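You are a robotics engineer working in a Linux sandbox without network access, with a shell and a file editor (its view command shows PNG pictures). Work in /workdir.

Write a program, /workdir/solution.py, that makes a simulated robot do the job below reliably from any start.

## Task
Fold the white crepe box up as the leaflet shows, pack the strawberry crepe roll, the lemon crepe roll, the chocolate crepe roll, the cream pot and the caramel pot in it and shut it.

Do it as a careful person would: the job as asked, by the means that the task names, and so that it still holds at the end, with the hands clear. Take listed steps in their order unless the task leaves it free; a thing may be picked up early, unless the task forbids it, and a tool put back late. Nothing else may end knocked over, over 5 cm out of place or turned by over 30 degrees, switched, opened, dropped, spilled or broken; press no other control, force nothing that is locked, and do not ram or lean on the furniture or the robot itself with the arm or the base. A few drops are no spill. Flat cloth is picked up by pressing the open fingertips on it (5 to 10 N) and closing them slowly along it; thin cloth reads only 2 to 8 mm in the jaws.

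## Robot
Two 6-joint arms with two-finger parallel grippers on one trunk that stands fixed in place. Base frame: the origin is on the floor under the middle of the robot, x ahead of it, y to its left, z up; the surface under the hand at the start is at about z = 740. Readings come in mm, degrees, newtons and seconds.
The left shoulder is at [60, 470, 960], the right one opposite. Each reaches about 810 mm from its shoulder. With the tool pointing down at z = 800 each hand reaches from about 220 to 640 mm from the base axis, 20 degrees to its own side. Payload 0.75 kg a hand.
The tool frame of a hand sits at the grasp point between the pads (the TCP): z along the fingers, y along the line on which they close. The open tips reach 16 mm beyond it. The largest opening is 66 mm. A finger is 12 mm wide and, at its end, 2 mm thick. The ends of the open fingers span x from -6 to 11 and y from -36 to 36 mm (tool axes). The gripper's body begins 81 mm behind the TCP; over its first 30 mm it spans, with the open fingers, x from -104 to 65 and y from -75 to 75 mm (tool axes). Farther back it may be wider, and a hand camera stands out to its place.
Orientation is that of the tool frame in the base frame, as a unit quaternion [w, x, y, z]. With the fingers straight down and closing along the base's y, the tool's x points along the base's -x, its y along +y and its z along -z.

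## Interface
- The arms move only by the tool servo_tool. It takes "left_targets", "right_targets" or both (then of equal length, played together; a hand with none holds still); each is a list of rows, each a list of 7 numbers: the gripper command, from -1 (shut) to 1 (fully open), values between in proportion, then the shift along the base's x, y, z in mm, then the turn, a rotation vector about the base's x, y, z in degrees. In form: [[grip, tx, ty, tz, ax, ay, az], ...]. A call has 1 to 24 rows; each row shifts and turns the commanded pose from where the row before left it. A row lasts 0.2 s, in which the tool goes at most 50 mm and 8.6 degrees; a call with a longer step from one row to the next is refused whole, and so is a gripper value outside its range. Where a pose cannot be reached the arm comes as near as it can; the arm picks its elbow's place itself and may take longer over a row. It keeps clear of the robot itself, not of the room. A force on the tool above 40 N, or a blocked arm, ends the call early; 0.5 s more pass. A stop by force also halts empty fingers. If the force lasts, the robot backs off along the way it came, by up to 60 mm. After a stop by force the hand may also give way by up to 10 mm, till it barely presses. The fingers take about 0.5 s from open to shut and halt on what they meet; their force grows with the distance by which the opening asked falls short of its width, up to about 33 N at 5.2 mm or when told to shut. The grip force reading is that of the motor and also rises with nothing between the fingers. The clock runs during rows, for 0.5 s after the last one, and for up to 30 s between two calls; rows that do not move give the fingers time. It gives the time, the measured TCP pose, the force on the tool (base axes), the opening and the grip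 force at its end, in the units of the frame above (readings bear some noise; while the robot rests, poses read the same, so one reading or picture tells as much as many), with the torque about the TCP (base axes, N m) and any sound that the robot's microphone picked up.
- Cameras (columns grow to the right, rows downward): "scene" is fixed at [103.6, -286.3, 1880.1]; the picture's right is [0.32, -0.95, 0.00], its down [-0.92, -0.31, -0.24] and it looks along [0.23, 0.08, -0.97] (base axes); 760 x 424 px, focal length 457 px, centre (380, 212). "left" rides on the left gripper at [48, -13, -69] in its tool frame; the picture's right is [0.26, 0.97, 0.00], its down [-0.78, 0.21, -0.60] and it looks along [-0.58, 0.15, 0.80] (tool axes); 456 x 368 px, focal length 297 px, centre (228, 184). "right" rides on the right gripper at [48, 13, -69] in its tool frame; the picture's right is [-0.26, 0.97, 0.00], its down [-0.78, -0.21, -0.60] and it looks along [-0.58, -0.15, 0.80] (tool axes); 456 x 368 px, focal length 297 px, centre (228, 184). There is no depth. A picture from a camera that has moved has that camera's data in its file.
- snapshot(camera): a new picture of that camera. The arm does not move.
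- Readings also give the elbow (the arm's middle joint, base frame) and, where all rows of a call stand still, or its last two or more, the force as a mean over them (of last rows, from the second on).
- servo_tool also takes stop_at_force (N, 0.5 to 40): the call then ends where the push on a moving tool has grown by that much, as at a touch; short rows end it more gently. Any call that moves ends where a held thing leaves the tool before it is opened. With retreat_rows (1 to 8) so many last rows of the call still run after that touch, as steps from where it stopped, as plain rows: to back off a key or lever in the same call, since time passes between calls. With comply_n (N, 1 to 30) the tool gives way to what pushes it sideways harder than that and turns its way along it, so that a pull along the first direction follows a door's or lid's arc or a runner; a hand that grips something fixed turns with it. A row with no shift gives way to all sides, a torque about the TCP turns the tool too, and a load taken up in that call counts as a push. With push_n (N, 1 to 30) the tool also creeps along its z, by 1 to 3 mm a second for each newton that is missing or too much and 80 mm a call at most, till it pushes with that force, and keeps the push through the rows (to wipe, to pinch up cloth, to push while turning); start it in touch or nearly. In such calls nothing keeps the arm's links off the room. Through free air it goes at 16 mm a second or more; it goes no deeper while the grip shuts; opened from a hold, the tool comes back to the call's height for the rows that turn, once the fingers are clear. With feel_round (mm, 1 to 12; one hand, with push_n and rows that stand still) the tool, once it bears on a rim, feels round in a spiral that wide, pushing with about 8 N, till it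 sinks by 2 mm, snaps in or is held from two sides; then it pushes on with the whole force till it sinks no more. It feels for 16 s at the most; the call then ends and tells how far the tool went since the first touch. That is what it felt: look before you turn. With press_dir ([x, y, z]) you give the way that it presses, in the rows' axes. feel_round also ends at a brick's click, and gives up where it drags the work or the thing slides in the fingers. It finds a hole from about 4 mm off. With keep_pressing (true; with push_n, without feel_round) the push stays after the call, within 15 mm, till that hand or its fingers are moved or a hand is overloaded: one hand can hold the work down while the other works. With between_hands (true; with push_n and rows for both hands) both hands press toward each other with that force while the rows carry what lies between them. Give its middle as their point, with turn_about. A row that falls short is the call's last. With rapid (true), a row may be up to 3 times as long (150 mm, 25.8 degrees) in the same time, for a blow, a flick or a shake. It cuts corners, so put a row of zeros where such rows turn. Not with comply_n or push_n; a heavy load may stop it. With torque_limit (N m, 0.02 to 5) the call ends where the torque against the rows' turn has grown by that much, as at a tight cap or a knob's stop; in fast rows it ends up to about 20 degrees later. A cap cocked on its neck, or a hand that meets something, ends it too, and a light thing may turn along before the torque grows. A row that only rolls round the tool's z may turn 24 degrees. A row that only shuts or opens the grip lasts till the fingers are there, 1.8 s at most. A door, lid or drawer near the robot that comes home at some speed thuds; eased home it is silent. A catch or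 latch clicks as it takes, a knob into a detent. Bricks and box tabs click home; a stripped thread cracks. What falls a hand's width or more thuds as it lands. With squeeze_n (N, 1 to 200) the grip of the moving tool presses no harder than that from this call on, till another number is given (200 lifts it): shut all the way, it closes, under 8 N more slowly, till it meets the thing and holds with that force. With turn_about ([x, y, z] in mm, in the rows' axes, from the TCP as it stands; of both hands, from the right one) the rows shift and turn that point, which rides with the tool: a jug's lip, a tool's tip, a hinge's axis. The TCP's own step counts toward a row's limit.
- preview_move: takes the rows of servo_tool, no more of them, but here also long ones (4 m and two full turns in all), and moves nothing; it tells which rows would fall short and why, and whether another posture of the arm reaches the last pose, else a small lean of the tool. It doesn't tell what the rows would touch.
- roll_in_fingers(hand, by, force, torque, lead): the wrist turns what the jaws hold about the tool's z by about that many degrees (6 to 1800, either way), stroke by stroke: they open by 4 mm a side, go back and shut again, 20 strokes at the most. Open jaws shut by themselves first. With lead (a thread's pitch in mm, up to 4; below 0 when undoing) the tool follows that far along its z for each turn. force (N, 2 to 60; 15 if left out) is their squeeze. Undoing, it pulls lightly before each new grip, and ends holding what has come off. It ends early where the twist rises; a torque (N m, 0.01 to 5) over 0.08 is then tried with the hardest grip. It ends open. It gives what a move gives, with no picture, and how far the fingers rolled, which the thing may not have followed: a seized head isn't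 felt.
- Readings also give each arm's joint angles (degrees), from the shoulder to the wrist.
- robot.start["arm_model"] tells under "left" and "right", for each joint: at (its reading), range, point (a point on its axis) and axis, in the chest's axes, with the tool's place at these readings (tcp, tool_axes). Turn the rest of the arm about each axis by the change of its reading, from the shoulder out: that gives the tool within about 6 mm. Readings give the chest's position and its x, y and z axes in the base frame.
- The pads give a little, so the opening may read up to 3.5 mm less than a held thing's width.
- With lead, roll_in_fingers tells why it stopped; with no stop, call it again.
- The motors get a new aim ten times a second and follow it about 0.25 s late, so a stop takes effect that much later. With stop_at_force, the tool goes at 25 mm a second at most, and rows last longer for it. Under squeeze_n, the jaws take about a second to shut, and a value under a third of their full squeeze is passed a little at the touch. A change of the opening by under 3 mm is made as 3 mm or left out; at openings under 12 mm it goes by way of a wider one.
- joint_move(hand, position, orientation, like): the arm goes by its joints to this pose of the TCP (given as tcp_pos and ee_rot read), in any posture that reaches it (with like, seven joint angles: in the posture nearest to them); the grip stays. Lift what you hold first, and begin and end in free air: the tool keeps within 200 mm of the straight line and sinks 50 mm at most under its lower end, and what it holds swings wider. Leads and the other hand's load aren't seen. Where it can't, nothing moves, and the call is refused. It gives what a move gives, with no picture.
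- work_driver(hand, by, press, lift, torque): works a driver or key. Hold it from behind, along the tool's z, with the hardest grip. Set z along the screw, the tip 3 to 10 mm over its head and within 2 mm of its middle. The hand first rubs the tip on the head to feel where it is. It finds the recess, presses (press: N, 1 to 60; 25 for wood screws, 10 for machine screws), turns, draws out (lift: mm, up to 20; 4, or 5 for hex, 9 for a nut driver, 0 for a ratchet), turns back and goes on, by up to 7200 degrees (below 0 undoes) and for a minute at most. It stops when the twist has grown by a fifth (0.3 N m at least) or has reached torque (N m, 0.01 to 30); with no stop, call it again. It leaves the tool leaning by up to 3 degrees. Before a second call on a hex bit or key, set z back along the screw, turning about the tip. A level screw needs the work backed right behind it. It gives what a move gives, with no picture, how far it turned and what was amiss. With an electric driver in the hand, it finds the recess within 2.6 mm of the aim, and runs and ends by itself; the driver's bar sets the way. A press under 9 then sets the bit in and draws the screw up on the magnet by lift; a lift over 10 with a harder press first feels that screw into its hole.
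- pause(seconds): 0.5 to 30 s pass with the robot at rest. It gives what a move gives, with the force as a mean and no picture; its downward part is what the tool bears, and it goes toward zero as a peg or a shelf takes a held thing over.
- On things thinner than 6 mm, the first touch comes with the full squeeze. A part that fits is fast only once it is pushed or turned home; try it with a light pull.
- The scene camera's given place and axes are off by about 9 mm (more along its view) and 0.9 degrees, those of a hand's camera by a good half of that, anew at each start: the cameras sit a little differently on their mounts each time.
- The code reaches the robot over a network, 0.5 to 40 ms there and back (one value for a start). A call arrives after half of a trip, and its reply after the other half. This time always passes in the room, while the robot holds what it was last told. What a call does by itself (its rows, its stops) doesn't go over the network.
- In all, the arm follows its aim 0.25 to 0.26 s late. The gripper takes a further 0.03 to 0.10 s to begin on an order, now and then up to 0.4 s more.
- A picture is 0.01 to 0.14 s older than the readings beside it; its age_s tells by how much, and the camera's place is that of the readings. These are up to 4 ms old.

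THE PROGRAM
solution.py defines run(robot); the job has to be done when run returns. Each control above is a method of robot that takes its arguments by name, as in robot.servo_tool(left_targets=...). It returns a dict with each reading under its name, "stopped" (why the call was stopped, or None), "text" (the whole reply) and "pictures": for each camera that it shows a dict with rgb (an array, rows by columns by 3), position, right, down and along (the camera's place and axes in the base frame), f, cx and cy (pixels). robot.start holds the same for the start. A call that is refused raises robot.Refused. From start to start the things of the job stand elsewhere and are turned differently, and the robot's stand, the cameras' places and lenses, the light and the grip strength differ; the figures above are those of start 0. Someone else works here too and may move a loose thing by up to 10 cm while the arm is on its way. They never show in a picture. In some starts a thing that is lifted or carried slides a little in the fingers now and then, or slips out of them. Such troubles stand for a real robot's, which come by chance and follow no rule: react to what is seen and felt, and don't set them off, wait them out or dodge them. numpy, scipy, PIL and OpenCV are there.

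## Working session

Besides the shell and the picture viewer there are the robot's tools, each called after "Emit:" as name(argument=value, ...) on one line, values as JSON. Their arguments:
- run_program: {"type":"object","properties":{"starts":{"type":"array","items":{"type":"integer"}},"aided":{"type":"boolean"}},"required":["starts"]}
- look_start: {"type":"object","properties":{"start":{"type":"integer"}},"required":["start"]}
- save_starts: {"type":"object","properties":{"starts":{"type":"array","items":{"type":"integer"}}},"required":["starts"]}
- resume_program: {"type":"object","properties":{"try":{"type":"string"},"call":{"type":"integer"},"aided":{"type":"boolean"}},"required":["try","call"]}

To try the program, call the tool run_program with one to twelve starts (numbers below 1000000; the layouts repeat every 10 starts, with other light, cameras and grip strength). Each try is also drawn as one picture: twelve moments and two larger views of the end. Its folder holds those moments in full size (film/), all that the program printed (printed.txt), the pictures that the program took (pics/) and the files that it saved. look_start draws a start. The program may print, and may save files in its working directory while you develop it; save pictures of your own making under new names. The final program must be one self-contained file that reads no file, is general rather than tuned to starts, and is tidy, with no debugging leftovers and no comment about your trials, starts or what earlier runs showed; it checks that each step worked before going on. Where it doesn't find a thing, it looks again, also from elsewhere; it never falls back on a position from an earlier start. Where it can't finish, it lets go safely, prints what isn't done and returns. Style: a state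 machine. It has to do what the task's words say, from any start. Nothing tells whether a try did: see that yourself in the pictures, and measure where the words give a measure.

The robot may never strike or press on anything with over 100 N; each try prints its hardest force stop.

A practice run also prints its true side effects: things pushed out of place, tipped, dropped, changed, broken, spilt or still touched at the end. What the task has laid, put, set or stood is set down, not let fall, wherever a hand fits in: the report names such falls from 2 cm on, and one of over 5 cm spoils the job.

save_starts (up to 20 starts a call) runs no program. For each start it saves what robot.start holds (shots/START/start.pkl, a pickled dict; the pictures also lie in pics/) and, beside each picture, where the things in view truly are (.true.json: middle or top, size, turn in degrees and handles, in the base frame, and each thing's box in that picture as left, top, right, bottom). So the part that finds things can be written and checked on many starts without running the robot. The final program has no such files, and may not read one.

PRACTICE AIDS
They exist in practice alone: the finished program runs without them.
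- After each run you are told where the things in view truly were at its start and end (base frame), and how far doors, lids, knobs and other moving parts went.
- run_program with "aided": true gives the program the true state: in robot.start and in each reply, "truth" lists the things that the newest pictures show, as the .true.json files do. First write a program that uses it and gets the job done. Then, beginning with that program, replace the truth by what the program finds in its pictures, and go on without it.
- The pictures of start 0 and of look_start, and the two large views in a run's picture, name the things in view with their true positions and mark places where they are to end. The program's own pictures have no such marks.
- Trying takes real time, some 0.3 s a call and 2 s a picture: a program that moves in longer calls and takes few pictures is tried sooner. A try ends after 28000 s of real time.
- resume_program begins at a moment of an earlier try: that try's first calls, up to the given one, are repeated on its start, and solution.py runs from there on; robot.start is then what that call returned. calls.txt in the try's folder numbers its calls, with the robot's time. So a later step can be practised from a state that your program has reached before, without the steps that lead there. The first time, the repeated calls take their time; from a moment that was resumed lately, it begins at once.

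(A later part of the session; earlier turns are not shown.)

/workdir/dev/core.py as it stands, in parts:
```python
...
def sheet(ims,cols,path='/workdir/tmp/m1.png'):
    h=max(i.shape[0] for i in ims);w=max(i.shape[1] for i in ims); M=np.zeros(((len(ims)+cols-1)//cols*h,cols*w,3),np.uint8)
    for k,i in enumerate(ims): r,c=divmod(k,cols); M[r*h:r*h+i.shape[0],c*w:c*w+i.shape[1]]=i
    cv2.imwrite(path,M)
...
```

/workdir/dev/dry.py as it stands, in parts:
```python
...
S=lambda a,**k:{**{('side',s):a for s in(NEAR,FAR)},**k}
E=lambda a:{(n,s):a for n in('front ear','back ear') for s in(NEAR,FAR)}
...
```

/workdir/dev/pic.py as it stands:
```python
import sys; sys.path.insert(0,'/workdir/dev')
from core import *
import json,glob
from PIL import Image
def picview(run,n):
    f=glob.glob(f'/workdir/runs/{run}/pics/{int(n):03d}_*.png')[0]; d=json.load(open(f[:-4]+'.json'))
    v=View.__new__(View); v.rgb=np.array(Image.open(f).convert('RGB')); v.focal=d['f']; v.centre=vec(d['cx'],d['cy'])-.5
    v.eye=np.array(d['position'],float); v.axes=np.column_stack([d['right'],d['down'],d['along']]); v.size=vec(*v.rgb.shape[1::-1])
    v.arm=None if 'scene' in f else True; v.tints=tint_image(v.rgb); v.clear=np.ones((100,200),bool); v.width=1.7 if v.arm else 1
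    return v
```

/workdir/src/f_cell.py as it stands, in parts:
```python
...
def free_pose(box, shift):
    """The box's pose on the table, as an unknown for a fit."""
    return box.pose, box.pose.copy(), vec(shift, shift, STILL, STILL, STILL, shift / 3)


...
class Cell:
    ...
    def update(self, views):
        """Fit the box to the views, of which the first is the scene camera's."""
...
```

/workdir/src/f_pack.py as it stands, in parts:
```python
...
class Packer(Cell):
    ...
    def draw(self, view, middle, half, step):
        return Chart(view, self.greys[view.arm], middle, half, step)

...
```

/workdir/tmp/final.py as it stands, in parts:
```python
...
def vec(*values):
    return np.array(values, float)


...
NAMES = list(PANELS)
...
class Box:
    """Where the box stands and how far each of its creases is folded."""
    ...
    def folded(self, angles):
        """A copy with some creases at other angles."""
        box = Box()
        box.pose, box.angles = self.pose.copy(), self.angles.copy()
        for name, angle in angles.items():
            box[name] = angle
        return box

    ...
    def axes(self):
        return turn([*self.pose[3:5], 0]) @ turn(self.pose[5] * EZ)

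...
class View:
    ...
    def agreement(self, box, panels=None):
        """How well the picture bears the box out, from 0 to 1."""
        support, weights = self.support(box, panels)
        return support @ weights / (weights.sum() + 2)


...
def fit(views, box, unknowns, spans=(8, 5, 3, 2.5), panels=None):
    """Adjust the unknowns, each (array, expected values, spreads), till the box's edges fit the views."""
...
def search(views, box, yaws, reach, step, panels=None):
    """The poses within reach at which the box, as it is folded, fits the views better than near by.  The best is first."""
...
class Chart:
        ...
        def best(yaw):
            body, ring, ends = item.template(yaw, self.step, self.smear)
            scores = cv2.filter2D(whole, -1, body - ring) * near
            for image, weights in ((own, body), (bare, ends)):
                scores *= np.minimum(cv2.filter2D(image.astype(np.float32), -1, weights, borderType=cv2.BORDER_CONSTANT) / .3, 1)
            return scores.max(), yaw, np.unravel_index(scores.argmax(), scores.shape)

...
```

View /workdir/tmp/sh.png

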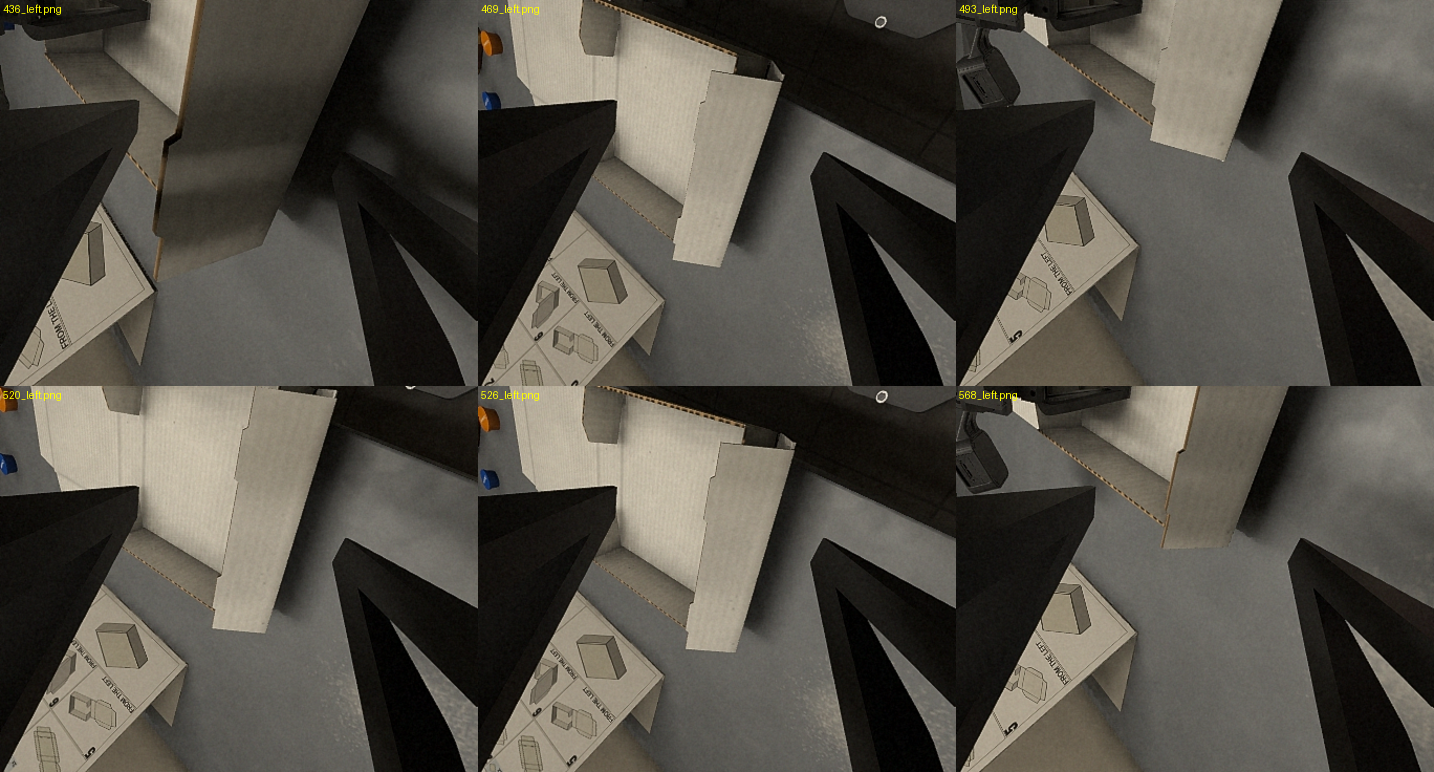

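```bash
cd /workdir && cat > tmp/t5.py <<'P'
import re,glob,os
rows=[]
for R in sorted(glob.glob('/workdir/runs/1[0-2][0-9]_*')):
    if not os.path.exists(R+'/log.txt'): continue
    T=open(R+'/log.txt').read()
    for seg in re.split(r'^== ',T,flags=re.M):
        if not seg.startswith('front_wall'): continue
        m=re.search(r'look .*sN=(\d+)/(\d+).*sF=(\d+)/(\d+)',seg); sh=re.search(r'\] shut l .*?err \[([^]]*)\].* op ([\d.]+) front=([\d.]+) rim=([\d.-]+) inner=([\d.]+)',seg)
        if not m or not sh: continue
        ab=re.search(r'above ([\d.]+)',seg); n=len(re.findall(r'\] pressed',seg)); ok='click' in re.sub('clicks','',seg)
        f0=re.search(r'look .*?(front=(\d+)/(\d+))? rim=(\d+)/(-?\d+) inner=(\d+)/(\d+)',seg)
        rows.append((int(m[2]),int(m[4]),os.path.basename(R),m[1],m[3],sh[2],sh[4],ab and ab[1],n,ok,f0 and (f0[3],f0[5],f0[7])))
for r in sorted(rows,key=lambda r:r[0]+r[1]): print(*r)
P
python3 tmp/t5.py | awk 'NR<=42 || /False/'; python3 tmp/t5.py | wc -l; grep -h "END" runs/122_start20[68]/log.txt
```

```text
80 84 110_start19 78 82 22.2 28.3 17.4 1 True (None, '3', '68')
80 84 122_start116 78 83 24.6 18.9 21.3 2 True (None, '1', '72')
85 80 110_start12 81 79 19.0 26.8 17.4 1 True (None, '1', '74')
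83 82 110_start5 82 82 21.5 30.4 16.3 1 True (None, '1', '64')
82 83 119_start36 79 81 20.5 30.4 15.9 2 True ('90', '84', '95')
82 84 105_start3 81 82 16.6 33.1 14.1 5 False ('52', '41', '73')
82 84 108_start15 73 83 17.6 31.0 16.2 2 True ('90', '86', '93')
83 83 108_start27 80 82 17.0 29.5 16.3 2 True (None, '1', '66')
83 83 119_start42 81 81 13.8 45.5 8.7 1 True (None, '1', '70')
81 85 119_start44 78 85 21.2 26.0 17.6 2 True ('90', '87', '92')
85 82 101_start5 87 82 8.5 58.5 None 3 False ('51', '25', '72')
84 83 101_start8 86 83 10.9 56.7 None 3 False ('52', '40', '72')
82 85 105_start19 81 82 17.6 36.0 12.2 5 False (None, '6', '63')
83 84 105_start19 81 82 8.4 65.0 8.4 5 False ('41', '43', '71')
82 85 108_start16 81 85 15.9 38.6 10.5 1 True (None, '1', '65')
84 83 108_start9 85 83 20.1 23.8 17.5 2 True ('90', '87', '92')
81 86 110_start30 81 85 17.6 29.6 15.4 1 True ('90', '84', '95')
85 82 110_start36 82 81 19.3 33.8 13.3 1 True (None, '1', '66')
81 86 110_start7 80 84 16.1 38.7 10.8 1 True ('38', '1', '68')
83 84 119_start43 84 84 20.5 28.1 18.6 1 True (None, '1', '71')
85 83 101_start5 87 82 20.4 33.6 None 0 False ('51', '16', '72')
85 83 101_start5 87 82 13.3 49.8 None 0 False ('51', '16', '72')
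84 84 105_start2 82 85 22.4 24.4 19.8 5 False (None, '1', '70')
84 84 105_start3 82 84 8.6 61.5 8.6 5 False ('52', '41', '73')
83 85 105_start30 84 86 11.2 49.7 8.8 5 False ('90', '72', '107')
83 85 105_start8 82 84 19.0 28.5 17.3 5 False (None, '3', '72')
84 84 105_start8 82 84 47.9 13.2 47.6 5 False ('46', '44', '72')
84 84 108_start0 83 81 16.0 37.6 11.2 1 True ('90', '86', '94')
84 84 108_start19 82 82 15.8 40.2 9.4 1 True (None, '1', '69')
84 84 110_start1 81 83 21.9 22.5 19.7 2 True (None, '1', '71')
82 86 110_start13 79 84 10.8 51.7 8.7 1 True ('49', '6', '71')
83 85 110_start27 80 82 9.6 55.3 8.6 1 True ('90', '87', '92')
84 84 110_start38 81 83 20.5 23.1 19.5 2 True (None, '1', '68')
85 83 119_start41 82 82 17.7 30.1 15.8 1 True ('90', '87', '92')
83 85 119_start48 79 84 19.2 24.5 16.6 1 True ('90', '86', '94')
84 84 122_start215 82 83 17.3 35.3 12.6 1 True ('90', '86', '94')
85 84 101_start3 86 86 13.1 50.1 None 1 True ('52', '30', '74')
84 85 107_start4 81 85 16.4 37.3 11.4 1 True ('90', '86', '94')
84 85 108_start30 83 84 13.7 44.8 8.8 1 True ('90', '86', '94')
84 85 110_start6 82 85 10.1 54.4 8.5 1 True ('90', '87', '92')
83 86 119_start49 81 85 17.4 28.9 16.6 1 True (None, '1', '70')
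84 85 122_start216 81 84 10.9 51.4 8.4 1 True (None, '1', '72')
85 85 101_start0 86 84 8.0 57.9 None 3 False ('52', '39', '76')
85 85 101_start1 86 84 17.9 39.9 None 3 False ('90', '41', '123')
84 86 101_start8 86 83 13.9 47.7 None 3 False ('51', '24', '72')
84 86 105_start1 80 85 13.9 45.6 9.4 5 False (None, '17', '62')
85 85 105_start15 75 85 13.5 43.5 11.1 5 False ('90', '72', '107')
85 85 105_start2 82 84 8.6 60.8 8.6 5 False ('46', '44', '73')
84 86 105_start4 81 86 13.3 45.8 9.9 5 False ('53', '42', '74')
84 86 105_start9 84 87 17.9 32.3 15.6 5 False ('53', '41', '75')
84 86 105_start9 85 87 9.9 54.2 8.4 5 False ('52', '23', '78')
85 87 101_start0 86 84 13.6 48.1 None 3 False ('90', '49', '123')
84 88 101_start8 85 83 15.0 43.2 None 3 False ('90', '44', '123')
86 86 105_start4 83 86 8.3 62.1 8.3 5 False ('53', '42', '74')
86 86 105_start9 84 87 46.0 14.6 45.2 5 False ('53', '41', '75')
86 86 105_start9 85 87 47.1 13.1 46.4 5 False ('53', '40', '76')
85 87 108_start4 83 84 11.7 49.6 8.3 0 False None
84 89 105_start8 83 82 8.5 58.8 8.5 5 False ('52', '25', '80')
85 89 101_start0 86 85 12.8 51.5 None 3 False ('51', '27', '77')
85 89 101_start3 85 86 17.0 34.5 None 3 False ('90', '35', '125')
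88 88 105_start1 86 88 8.5 64.2 8.5 5 False ('90', '73', '106')
88 88 105_start15 74 87 8.3 62.7 8.3 5 False ('90', '72', '107')
88 88 105_start15 75 88 8.5 61.8 8.5 5 False ('90', '72', '107')
88 88 105_start15 78 89 8.2 62.2 8.2 5 False ('90', '72', '107')
88 88 105_start2 85 89 8.6 60.6 8.6 5 False ('90', '72', '107')
88 88 105_start30 88 88 8.4 60.8 8.4 5 False ('90', '72', '107')
86 90 105_start4 84 89 8.6 61.2 8.6 5 False ('48', '43', '74')
89 89 110_start36 89 89 8.7 84.1 8.7 4 False ('90', '86', '93')
89 90 110_start36 87 90 8.7 85.9 8.7 4 False ('90', '86', '93')
89 90 110_start36 87 90 8.7 85.0 8.7 4 False ('90', '88', '91')
89 90 110_start36 87 90 8.7 86.3 8.7 4 False ('90', '88', '91')
88
[416 t615] END box [373.9  13.8   0.1] [373.0, 12.0, 742.0] -180.0  front=90/90 rim=86/84 inner=93/95 sN=87/89 feN=89/84 beN=85/84 sF=89/89 feF=89/85 beF=85/84
[422 t627] END box [373.2  12.4   0. ] [372.0, 11.0, 742.0] -180.0  front=91/90 rim=86/86 inner=93/94 sN=88/89 feN=89/83 beN=82/82 sF=90/89 feF=89/89 beF=84/84
```

```bash
cd /workdir && cat > tmp/t6.py <<'P'
import sys; sys.path.insert(0,'/workdir/dev')
from pic import *
from dry import S,E
run='120_start116'; ims=[]
def prep(n):
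    v=picview(run,n); v.given=(v.eye.copy(),v.axes.copy()); v.error=np.zeros(6); v.slack=np.zeros(6); hand=v.arm; v.arm=None; v.update(); return v
for n,ang in ((418,{'inner':72}),(469,{'front':60,'inner':75,'rim':5}),(526,{'front':60,'inner':75,'rim':5}),(597,{'front':60,'inner':75,'rim':5})):
    v=prep(n); best=None
    b0=Box(371,8,-1).folded({**S(80),**E(85),**ang})
    for pose in search([v],b0,np.arange(-30,12,3),48,4)[:3]:
        b=b0.folded({}); b.pose[:]=pose; v.slack[:]=0; v.update()
        sl=(v.slack,0,vec(6,6,6,3,3,3))
        fit([v],b,[free_pose(b,10),sl],(24,16,10))
        fit([v],b,[free_pose(b,10),sl,(b.angles,b.angles.copy(),np.where(b.angles>1,10,.01))],(24,16,10,6,5))
        a=v.agreement(b)
        if best is None or a>best[0]: best=(a,b,draw(v,b))
    a,b,im=best; ims.append(im); print(n,round(a,2),b.pose[[0,1,5]],{str(k):round(b[k]) for k in NAMES if abs(b[k])>1})
sheet(ims,4)
P
python3 tmp/t6.py
```

```text
418 0.87 [374.6   3.7   2.3] {'inner': 64, "('side', -1)": 83, "('front ear', -1)": 84, "('back ear', -1)": 88, "('side', 1)": 83, "('front ear', 1)": 86, "('back ear', 1)": 85}
469 0.89 [381.4  -7.8   3.5] {'front': 54, 'rim': 12, 'inner': 73, "('side', -1)": 82, "('front ear', -1)": 89, "('back ear', -1)": 84, "('side', 1)": 82, "('front ear', 1)": 85, "('back ear', 1)": 87}
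526 0.88 [393.7  15.    6.7] {'front': 53, 'rim': 12, 'inner': 71, "('side', -1)": 83, "('front ear', -1)": 88, "('back ear', -1)": 83, "('side', 1)": 81, "('front ear', 1)": 85, "('back ear', 1)": 86}
597 0.74 [375.7  14.8  -7.9] {'front': 55, 'rim': 9, 'inner': 68, "('side', -1)": 83, "('front ear', -1)": 92, "('back ear', -1)": 84, "('side', 1)": 79, "('front ear', 1)": 85, "('back ear', 1)": 83}
```

View /workdir/tmp/m1.png

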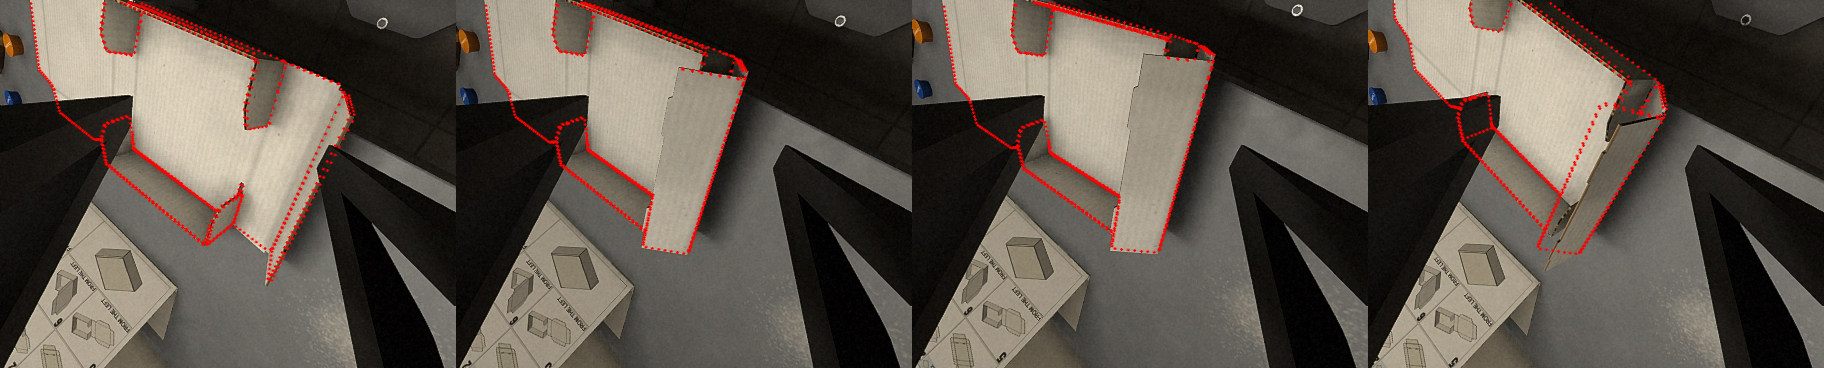

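```bash
cd /workdir && wc -l src/* && cat src/g_fold.py
```

```text
   105 src/a_base.py
   310 src/b_arm.py
   176 src/c_box.py
   257 src/d_sight.py
   106 src/e_goods.py
   273 src/f_cell.py
   310 src/f_pack.py
   323 src/g_fold.py
   144 src/h_lid.py
   159 src/j_job.py
  2163 total
# ----------------------------------------------------------------------------------- folding

def lasting(bend):
    """The fold that a fresh crease keeps after it has been bent this far."""
    return max(0.0, .58 * (bend - 15.5))


def spring(bend, kept=0.0):
    """The moment, in N mm, with which a wall's crease resists at this bend."""
    return 6 * max(0.0, bend - max(kept, lasting(bend)))


LANE = 45.0         # how far beyond the box's middle the front wall is worked on
FRONT = ['front', 'rim', 'inner']  # dev
LATCHED = {'front': 90, 'rim': 86, 'inner': 93}
HOOKED = {'front': 90, 'rim': 72, 'inner': 107}
FRONT_STATES = [HOOKED] + [{'front': front, 'rim': rim, 'inner': inner} for front in range(30, 67, 3)
                            for rim, inner in ((0, 65), (0, 75), (25, 76), (42, 73))]


class Folder(Packer):
    """The ways of folding one crease."""

    def flip_for(self, arm, ways):
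        """Which finger (+1 or -1) to use so that the arm reaches ways(finger) with the least wrist roll."""
        rolls = {}
        for flip in (1, -1):
            joints = [arm.reach(target) for target in ways(flip)]
            if all(q is not None for q in joints):
                rolls[flip] = max(abs(q[5]) for q in joints)
        if not rolls:
            raise Trouble('the box is out of reach')
        return min(rolls, key=rolls.get)

    def bear_down(self, arm, target, most=32):
        """Land on a Way and press on it as hard as the force limit allows.  Gives its height error."""
        self.robot.move({arm: target._replace(push=-13 * EZ)}, speed=2.5)
        more = np.sqrt(max(0, most ** 2 - norm(arm.force[:2]) ** 2)) - arm.force[2]
        self.robot.move({arm: [target._replace(push=-np.clip(13 + share * more, 13, 30) * EZ) for share in (.5, 1)]})
        return arm.pose().p[2] - target.p[2]

    def press_harder(self, arm, most=36):
        """Add to a downward push till the force reading is this high."""
        for _ in range(3):
            more = np.sqrt(max(0, most ** 2 - norm(arm.force[:2]) ** 2)) - arm.force[2]
            if more > 1.5:
                change = arm.lag(arm.aim, -.7 * min(more, 12) * EZ) - arm.lag(arm.aim, ZERO)
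                self.robot.play({arm: [(arm.aim + change * share, arm.grip, arm.push) for share in (.5, 1, 1)]})

    def pinch(self, arm, name, along):
        """Raise a low panel: one fingertip holds its crease down, the other takes its edge round."""
        robot, low, roll = self.robot, self.box[name] < 13, 50
        start = self.box[name] if self.box[name] > 6 else 0
        flat = self.box.hinge(name, 0)
        span, rise = np.array([flat.out, flat.up]) @ (self.box.lip(name, start) - flat.origin)
        foot, top = -min(5 if name == 'inner' else 10, OPEN - 5 - span), CARD / 2 - 1
        wide, hover, push = min(OPEN, span - foot + 7), 1.1 if low else 6, -21 * EZ - 2 * flat.out
        tilt = atan2(CARD - hover, wide)

        def at(flip, lean, opening=wide, height=0.0, grip=None, push=None):
            flat = self.box.hinge(name, 0)
            place = flat.origin + flat.axis * along + flat.out * foot + flat.up * (top + height)
            axes = turn(flat.axis * (lean - tilt)) @ tool_axes(-flat.up, flat.out * flip)
            return way(place, axes, finger_tip(-flip, opening), opening if grip is None else grip, push)

        def close(lean, opening):
            """Shut the fingers on the edge.  Gives their opening and where the inner one has come to stand."""
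            robot.move({arm: at(flip, lean, opening, grip=span - 5, push=push)}, speed=1.3, hold=4, squeeze_n=11)
            self.note(arm, name, 'squeezed %.1f %.1f' % (arm.place(finger_tip(-flip, arm.opening))[2], arm.place(finger_tip(flip, arm.opening))[2]))
            if arm.opening < span - 3.5:
                raise Slipped('the fingers have missed the edge')
            return arm.opening, (arm.place(finger_tip(-flip, arm.opening)) - self.box.hinge(name, 0).origin) @ flat.out

        def rolled(lean, share=1.0):
            inset = max(0, held + 1 - span)
            opening = held - inset * (1 - cos(lean)) - inset * sin(lean) * (rise + inset * sin(lean) / 2) / span
            return at(flip, lean, opening, grip=min(span, opening) - 5, push=push * share)

        flip = self.flip_for(arm, lambda flip: [at(flip, 0), at(flip, roll), at(flip, 0, height=90)])
        above = lambda: at(flip, 0, height=70 + rise / 2)
        if norm(arm.aimed().p - above().p) > 30:
            robot.swing({arm: above()})
            self.look(arm)
        robot.move({arm: at(flip, 0, height=9)}, speed=15)
        robot.settle(arm)
        self.unsure = [between(name, max(0, start - 6), .6 * start + 50)]
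        lean = 0
        with suppress(Trouble):
            if low:
                # Rock the hand from one fingertip to the other, to feel the tilt at which both are down.
                robot.move({arm: at(flip, 2.5, push=-18 * EZ)}, speed=2.5)
                inner = arm.place(finger_tip(-flip, wide))[2]
                robot.move({arm: at(flip, -2.5, height=2, push=-18 * EZ)}, spin=2)
                tilt = min(4.5, atan2(inner - arm.place(finger_tip(flip, wide))[2] - hover, wide))
                robot.move({arm: at(flip, 0, height=3)})
            top += self.bear_down(arm, at(flip, 0), 29)
            self.note(arm, name, 'landed %.1f %.1f' % (arm.place(finger_tip(-flip, wide))[2], arm.place(finger_tip(flip, wide))[2]))
            held, foot = close(0, span - foot)
            if low:
                # Let the outer fingertip down onto the table beside the edge, to grip as far down as can be.
                robot.move({arm: at(flip, -2, held, .8, held + 3.5, -20 * EZ)}, hold=2)
                held, foot = close(-1, held)
            lean = 20
            robot.move({arm: [rolled(step) for step in np.r_[np.arange(2.5, roll, 5), roll]]}, spin=8.3, holding=True)
            self.note(arm, name, 'rolled')
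            lean = max(0, lasting(start + roll) - start)
            robot.move({arm: [rolled(step, .5) for step in np.linspace(roll, lean, 8)[1:]]}, holding=True)
        robot.move({arm: at(flip, lean, arm.opening, 3, arm.grip)})
        robot.move({arm: at(flip, lean, arm.opening, 6, wide)}, hold=1, squeeze_n=200)
        robot.move({arm: [at(flip, lean / 2, height=14), above()]}, speed=18)
        self.look(arm)

    def crease(self, arm, name, along, bend, seconds):
        """Take a raised panel by its faces, bend it well over and hold it there."""
        robot, start = self.robot, self.box[name]
        press = -EZ * (.6 if name == 'inner' else 1)
        depth = min(self.box.lip(name, start)[2] - TABLE - 2, self.box.lip(name, 90)[2] - TABLE - 22)

        def at(flip, angle, height=0.0, wide=0.0, grip=None, push=None):
            flat = self.box.hinge(name, 0)
            axes = turn(flat.axis * max(0, angle - 90)) @ tool_axes(-flat.up, flat.out * flip)
            edge = self.box.lip(name, angle) + flat.axis * along + flat.up * height
            slant = min(angle, 90)
            opening = (depth * cos(slant) + CARD) / sin(slant)
            return way(edge, axes, finger_tip(flip, opening) - EZ * depth, opening + wide if grip is None else grip, push)

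        flip = self.flip_for(arm, lambda flip: [at(flip, start), at(flip, bend), at(flip, start, 90)])
        robot.swing({arm: at(flip, start, 85, 16)})
        self.look(arm)
        robot.move({arm: at(flip, start, 25, 16)}, speed=15)
        robot.settle(arm)
        robot.move({arm: at(flip, start, 1, 16)}, speed=6)
        half, self.unsure = max(start, 45), [between(name, start - 8, 105)]
        upright = lambda *angles: [at(flip, angle, 0, -7, push=8 * press) for angle in np.linspace(*angles)]
        over = np.linspace(90, bend, 13)
        with suppress(Trouble):
            robot.move({arm: upright(start, half, 5)}, squeeze_n=18)
            robot.move({arm: upright(half, 90, 9)}, hold=1, squeeze_n=200)
            self.note(arm, name, 'closed')
            robot.move({arm: [at(flip, angle, grip=0, push=np.interp(angle, (90, bend), (8, 15)) * press) for angle in over[1:]]})
            self.note(arm, name, 'bent')
            robot.wait(seconds)
            self.note(arm, name, 'held')
            if arm.opening > .8:
                self.unsure = [between(name, 58 if name == 'inner' else 74, 92)]
            robot.move({arm: [at(flip, angle, grip=0, push=5 * press) for angle in over[-2::-1]]})
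        robot.move({arm: at(flip, 90, grip=36)}, hold=2, squeeze_n=200)
        robot.move({arm: at(flip, 90, 80, grip=36)})
        self.look(arm)

    def hem(self, arm, name, along, bend):
        """Fold a raised panel nearly flat: one fingertip holds the card inside it, the other finger closes over it."""
        robot, start = self.robot, self.box[name]
        flat = self.box.hinge(name, 0)
        plane = np.array([flat.out, flat.up])
        lip = lambda angle: plane @ (self.box.lip(name, angle) - flat.origin)
        inset = min(OPEN - 5 - lip(start)[0], max(18, (4 - lip(bend) @ vec(cos(50), sin(50))) / cos(50)))
        foot = vec(-inset, CARD / 2 - 1)
        bend = next(angle for angle in np.arange(bend, 90, -1) if (lip(angle) - foot) @ vec(cos(50), sin(50)) > 3)

        def at(flip, angle, height=0.0, wide=0.0, push=None):
            flat = self.box.hinge(name, 0)
            lean = np.interp(angle, (max(start, 60), 140), (0, 50))
            closing, rising = vec(cos(lean), sin(lean)), vec(-sin(lean), cos(lean))
            face = lip(angle) - np.linspace(0, 40, 41)[:, None] * vec(cos(angle), sin(angle)) - foot
            opening = max(face[face @ rising >= 0] @ closing)
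            axes = turn(flat.axis * lean) @ tool_axes(-flat.up, flat.out * flip)
            place = flat.origin + flat.axis * along + flat.out * foot[0] + flat.up * (foot[1] + height)
            opening = min(OPEN, opening + wide)
            return way(place, axes, finger_tip(-flip, opening), opening, push)

        flip = self.flip_for(arm, lambda flip: [at(flip, start), at(flip, bend), at(flip, start, 90)])
        robot.swing({arm: at(flip, start, 100, 12)})
        self.look(arm)
        robot.move({arm: at(flip, start, 9, 12)}, speed=15)
        robot.settle(arm)
        self.unsure = [between(name, start - 8, 115)]
        with suppress(Trouble):
            robot.move({arm: at(flip, start, 0, 12, -13 * EZ)}, speed=2.5)
            self.note(arm, name, 'landed inset %d bend %d' % (inset, bend))
            robot.move({arm: [at(flip, angle, 0, -2.5, -16 * EZ) for angle in np.arange(start, bend, 4)]}, squeeze_n=20)
            robot.move({arm: at(flip, bend, 0, -3, -16 * EZ)}, hold=3)
            self.note(arm, name, 'flat')
            robot.move({arm: [at(flip, angle, 0, 2, -8 * EZ) for angle in np.linspace(bend, 75, 12)]}, squeeze_n=200)
        robot.move({arm: at(flip, min(start, 75), 4, 12)}, hold=1, squeeze_n=200)
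        robot.move({arm: at(flip, min(start, 75), 100, 12)}, speed=18)
        self.look(arm)

    def fold_ears(self, side, bend=160):
        """Take both ears of a side wall by their faces and bend each well in, while the other holds the box."""
        robot, ears = self.robot, {self.left: ('front ear', side), self.right: ('back ear', side)}
        starts, tilt = {arm: self.box[name] for arm, name in ears.items()}, 15 if side == NEAR else 2

        def at(arm, angle, height=0.0, grip=None):
            box = self.box.folded({('side', side): 90})
            hinge = box.hinge(ears[arm], angle)
            axes = tool_axes(hinge.out * sin(tilt) - EZ * cos(tilt), side * np.cross(hinge.out, EZ))
            return way(hinge.origin + hinge.out * 45 + EZ * (8 + height), axes, grip=grip)

        robot.swing({arm: at(arm, starts[arm], 60, 50) for arm in ears})
        self.look(*ears)
        robot.move({arm: at(arm, starts[arm]) for arm in ears}, speed=15)
        robot.settle(*ears)
        self.unsure = [between(name, 0, 104) for name in ears.values()]
        robot.move({arm: at(arm, starts[arm], grip=0) for arm in ears}, hold=3, squeeze_n=200)
        for arm, name in ears.items():
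            robot.move({arm: [at(arm, angle) for angle in np.linspace(starts[arm], bend, 21)[1:]]}, spin=8, hold=4)
            self.note(arm, name, 'bent')
            robot.move({arm: [at(arm, angle) for angle in np.linspace(bend, 86, 11)[1:]]}, spin=8)
        robot.move({arm: at(arm, 86, grip=30) for arm in ears}, hold=2)
        robot.move({arm: at(arm, 86, 65) for arm in ears}, speed=18)
        self.look(*ears)

    def hold_base(self):
        """Pin the base down with the right hand's fingertips.  Gives the Way that keeps it so."""
        arm, up = self.right, self.box.axes
        axes = up @ leaning(arm, 0, 33, EY)
        at = lambda height: way(self.box.at(LANE, -20, CARD + height), axes, grip=0)
        self.robot.swing({arm: at(90)})
        self.robot.move({arm: at(9)}, speed=15)
        self.robot.settle(arm)
        self.bear_down(arm, at(-1))
        arm.aim, arm.sense = arm.read + arm.offset, np.zeros(6)
        return arm.aimed()

    def with_brace(self, pin, force, path, **options):
        """Move the left hand, while the right one keeps the box from sliding with it."""
        outward = self.box.axes[:, 1]
        braces = [pin._replace(push=-force * EZ - .7 * outward * (step.push @ outward)) for step in path]
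        self.robot.move({self.left: path, self.right: braces}, **options)

    def roll_front(self, pin):
        """Get a left fingertip under the front wall and stand the wall up against the ears."""
        robot, box, arm = self.robot, self.box, self.left
        outward = box.axes[:, 1]

        def along(angle):
            return outward * cos(angle) + EZ * sin(angle)

        def lower_tip(place, lean, opening=OPEN, grip=OPEN, push=ZERO):
            return way(place, tool_axes(-along(90 - lean), outward), finger_tip(1, opening), grip, push)

        def on_wall(angle, radius, proud):
            return box.at(LANE, 106.5, CARD / 2) + along(angle) * radius + along(angle - 90) * proud

        play = partial(self.with_brace, pin, 27)
        robot.swing({arm: lower_tip(on_wall(box['front'], 72, 6) + along(45) * 85, 45)})
        self.look(arm)
        if box['front'] < 22:
            start, self.unsure = box['front'], [between('front', 0, 50)]
            robot.move({arm: lower_tip(on_wall(start, 70, -7), 45)}, speed=15)
            robot.settle(arm)
            play([lower_tip(on_wall(start, radius, 1), 45, push=-3 * EZ) for radius in (66, 57)], speed=3)
            self.note(arm, FRONT, 'under')
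            lift = lambda angle, kept: lower_tip(on_wall(angle, 55.5, .3), 45, push=along(angle + 115) * spring(angle, kept) / 50)
            play([lift(angle, 0) for angle in np.arange(start + 5, 76, 5)])
            self.note(arm, FRONT, 'lifted')
            play([lift(angle, 34) for angle in np.arange(69, 38, -6)] + [lower_tip(on_wall(30, 72, 6), 50)], speed=8)
            self.look(arm)
            if box['front'] < 22:
                raise Trouble('the front wall has not come up')
        kept, self.unsure = box['front'], [FRONT_STATES]
        play([lower_tip(on_wall(kept, radius, 7), 52) for radius in (68, 43)], speed=8)
        robot.settle(arm)
        self.note(arm, FRONT, 'in')
        press = lambda angle: along(angle + 95) * spring(angle, kept) / 44
        play([lower_tip(on_wall(angle, 43, 1.6), np.interp(angle, (50, 90), (52, 42)), push=press(angle))
              for angle in np.linspace(kept, 90, 16)[1:]])
        self.note(arm, FRONT, 'up')

    def fork(self, pin):
        """Straddle the front wall and draw the inner wall down over the ears, where it hooks."""
        robot, box, arm = self.robot, self.box, self.left
        outward = box.axes[:, 1]
        start = min(box['rim'] + box['inner'], 116)

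        def at(total, slack=0.0, down=7.0):
            rim = np.interp(total, (start, 135, 180), (min(box['rim'], 42), 10, 58))
            inner = box.folded({'front': 90, 'rim': rim, 'inner': total - rim}).point('inner', LANE, 166.3 + 40, -CARD / 2)
            outer = box.at(LANE, 106.5 + CARD / 2, min(45, inner[2] - TABLE))
            opening, closing = min(OPEN, norm(outer - inner) + slack), unit(outer - inner)
            push = -outward * np.interp(total, (70, 100, 120), (4, 1.5, 0)) - EZ * np.interp(total - start, (0, 35), (1, down))
            along = box.axes @ turn(EY * np.interp(total, (125, 175), (0, 21))) @ -EZ
            return way(outer, tool_axes(along - closing * (closing @ along), closing), finger_tip(1, opening), opening, push)

        play, self.unsure = partial(self.with_brace, pin, 22), [FRONT_STATES]
        if box['front'] > 80:
            over = at(180, 28, 0)
            robot.swing({arm: shifted(over, 80 * EZ)})
            play([over], speed=10)
        else:
            play([at(start, 14)], speed=4)
            for a, b in ((start, 120), (120, 150), (150, 175)):
                play([at(total) for total in np.linspace(a, b, 9)], speed=4, spin=3)
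                self.note(arm, FRONT, 'fork %d' % b)
        play([at(180, down=2)._replace(grip=0)], hold=6, squeeze_n=12)
        self.note(arm, FRONT, 'shut')

    def over_rim(self, arm, along, back, height):
        """The Way that lays the side of a shut finger across the top of the front wall."""
        place = self.box.at(along, 101 + back * arm.side, 60 + height)
        return way(place, self.box.axes @ leaning(arm, 0, 62, EY), TIP + vec(0, 8.5 * arm.side, -20), grip=0)

    def seat_tabs(self, clicks):
        """Press on the rim, while the left fingers stroke the inner wall down, till both tabs click into their slots."""
        robot, arm, left = self.robot, self.right, self.left
        at, fork = partial(self.over_rim, arm, -62), left.aimed()
        self.rise(arm, by=50)
        robot.move({arm: [at(60, 30), at(0, 12)]}, speed=20)
        robot.settle(arm)
        self.note(arm, FRONT, 'above %.1f' % left.opening)
        for opening in (0, 0, 0, 14):
            with suppress(Overloaded):
                if not arm.push.any():
                    self.bear_down(arm, at(0, -2), most=33)
                self.press_harder(arm, 35)
                stroke = fork.p * vec(1, 1, 0) + EZ * max(left.pose().p[2] - 7, TABLE + 26)
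                robot.move({left: Way(stroke, fork.R, opening, -16 * EZ * (opening == 0))}, speed=1.5, hold=8)
            self.note(arm, FRONT, 'pressed %.1f %s %.1f' % (left.opening, left.force, left.place()[2]))
            if robot.clicks > clicks + 1:
                break
        robot.set_grip(left, 40, 4, squeeze_n=200)
        robot.move({arm: [at(0, 10), at(30, 40), at(130, 70)], left: [Way(fork.p + EZ * up, fork.R) for up in (20, 50, 80)]})
```

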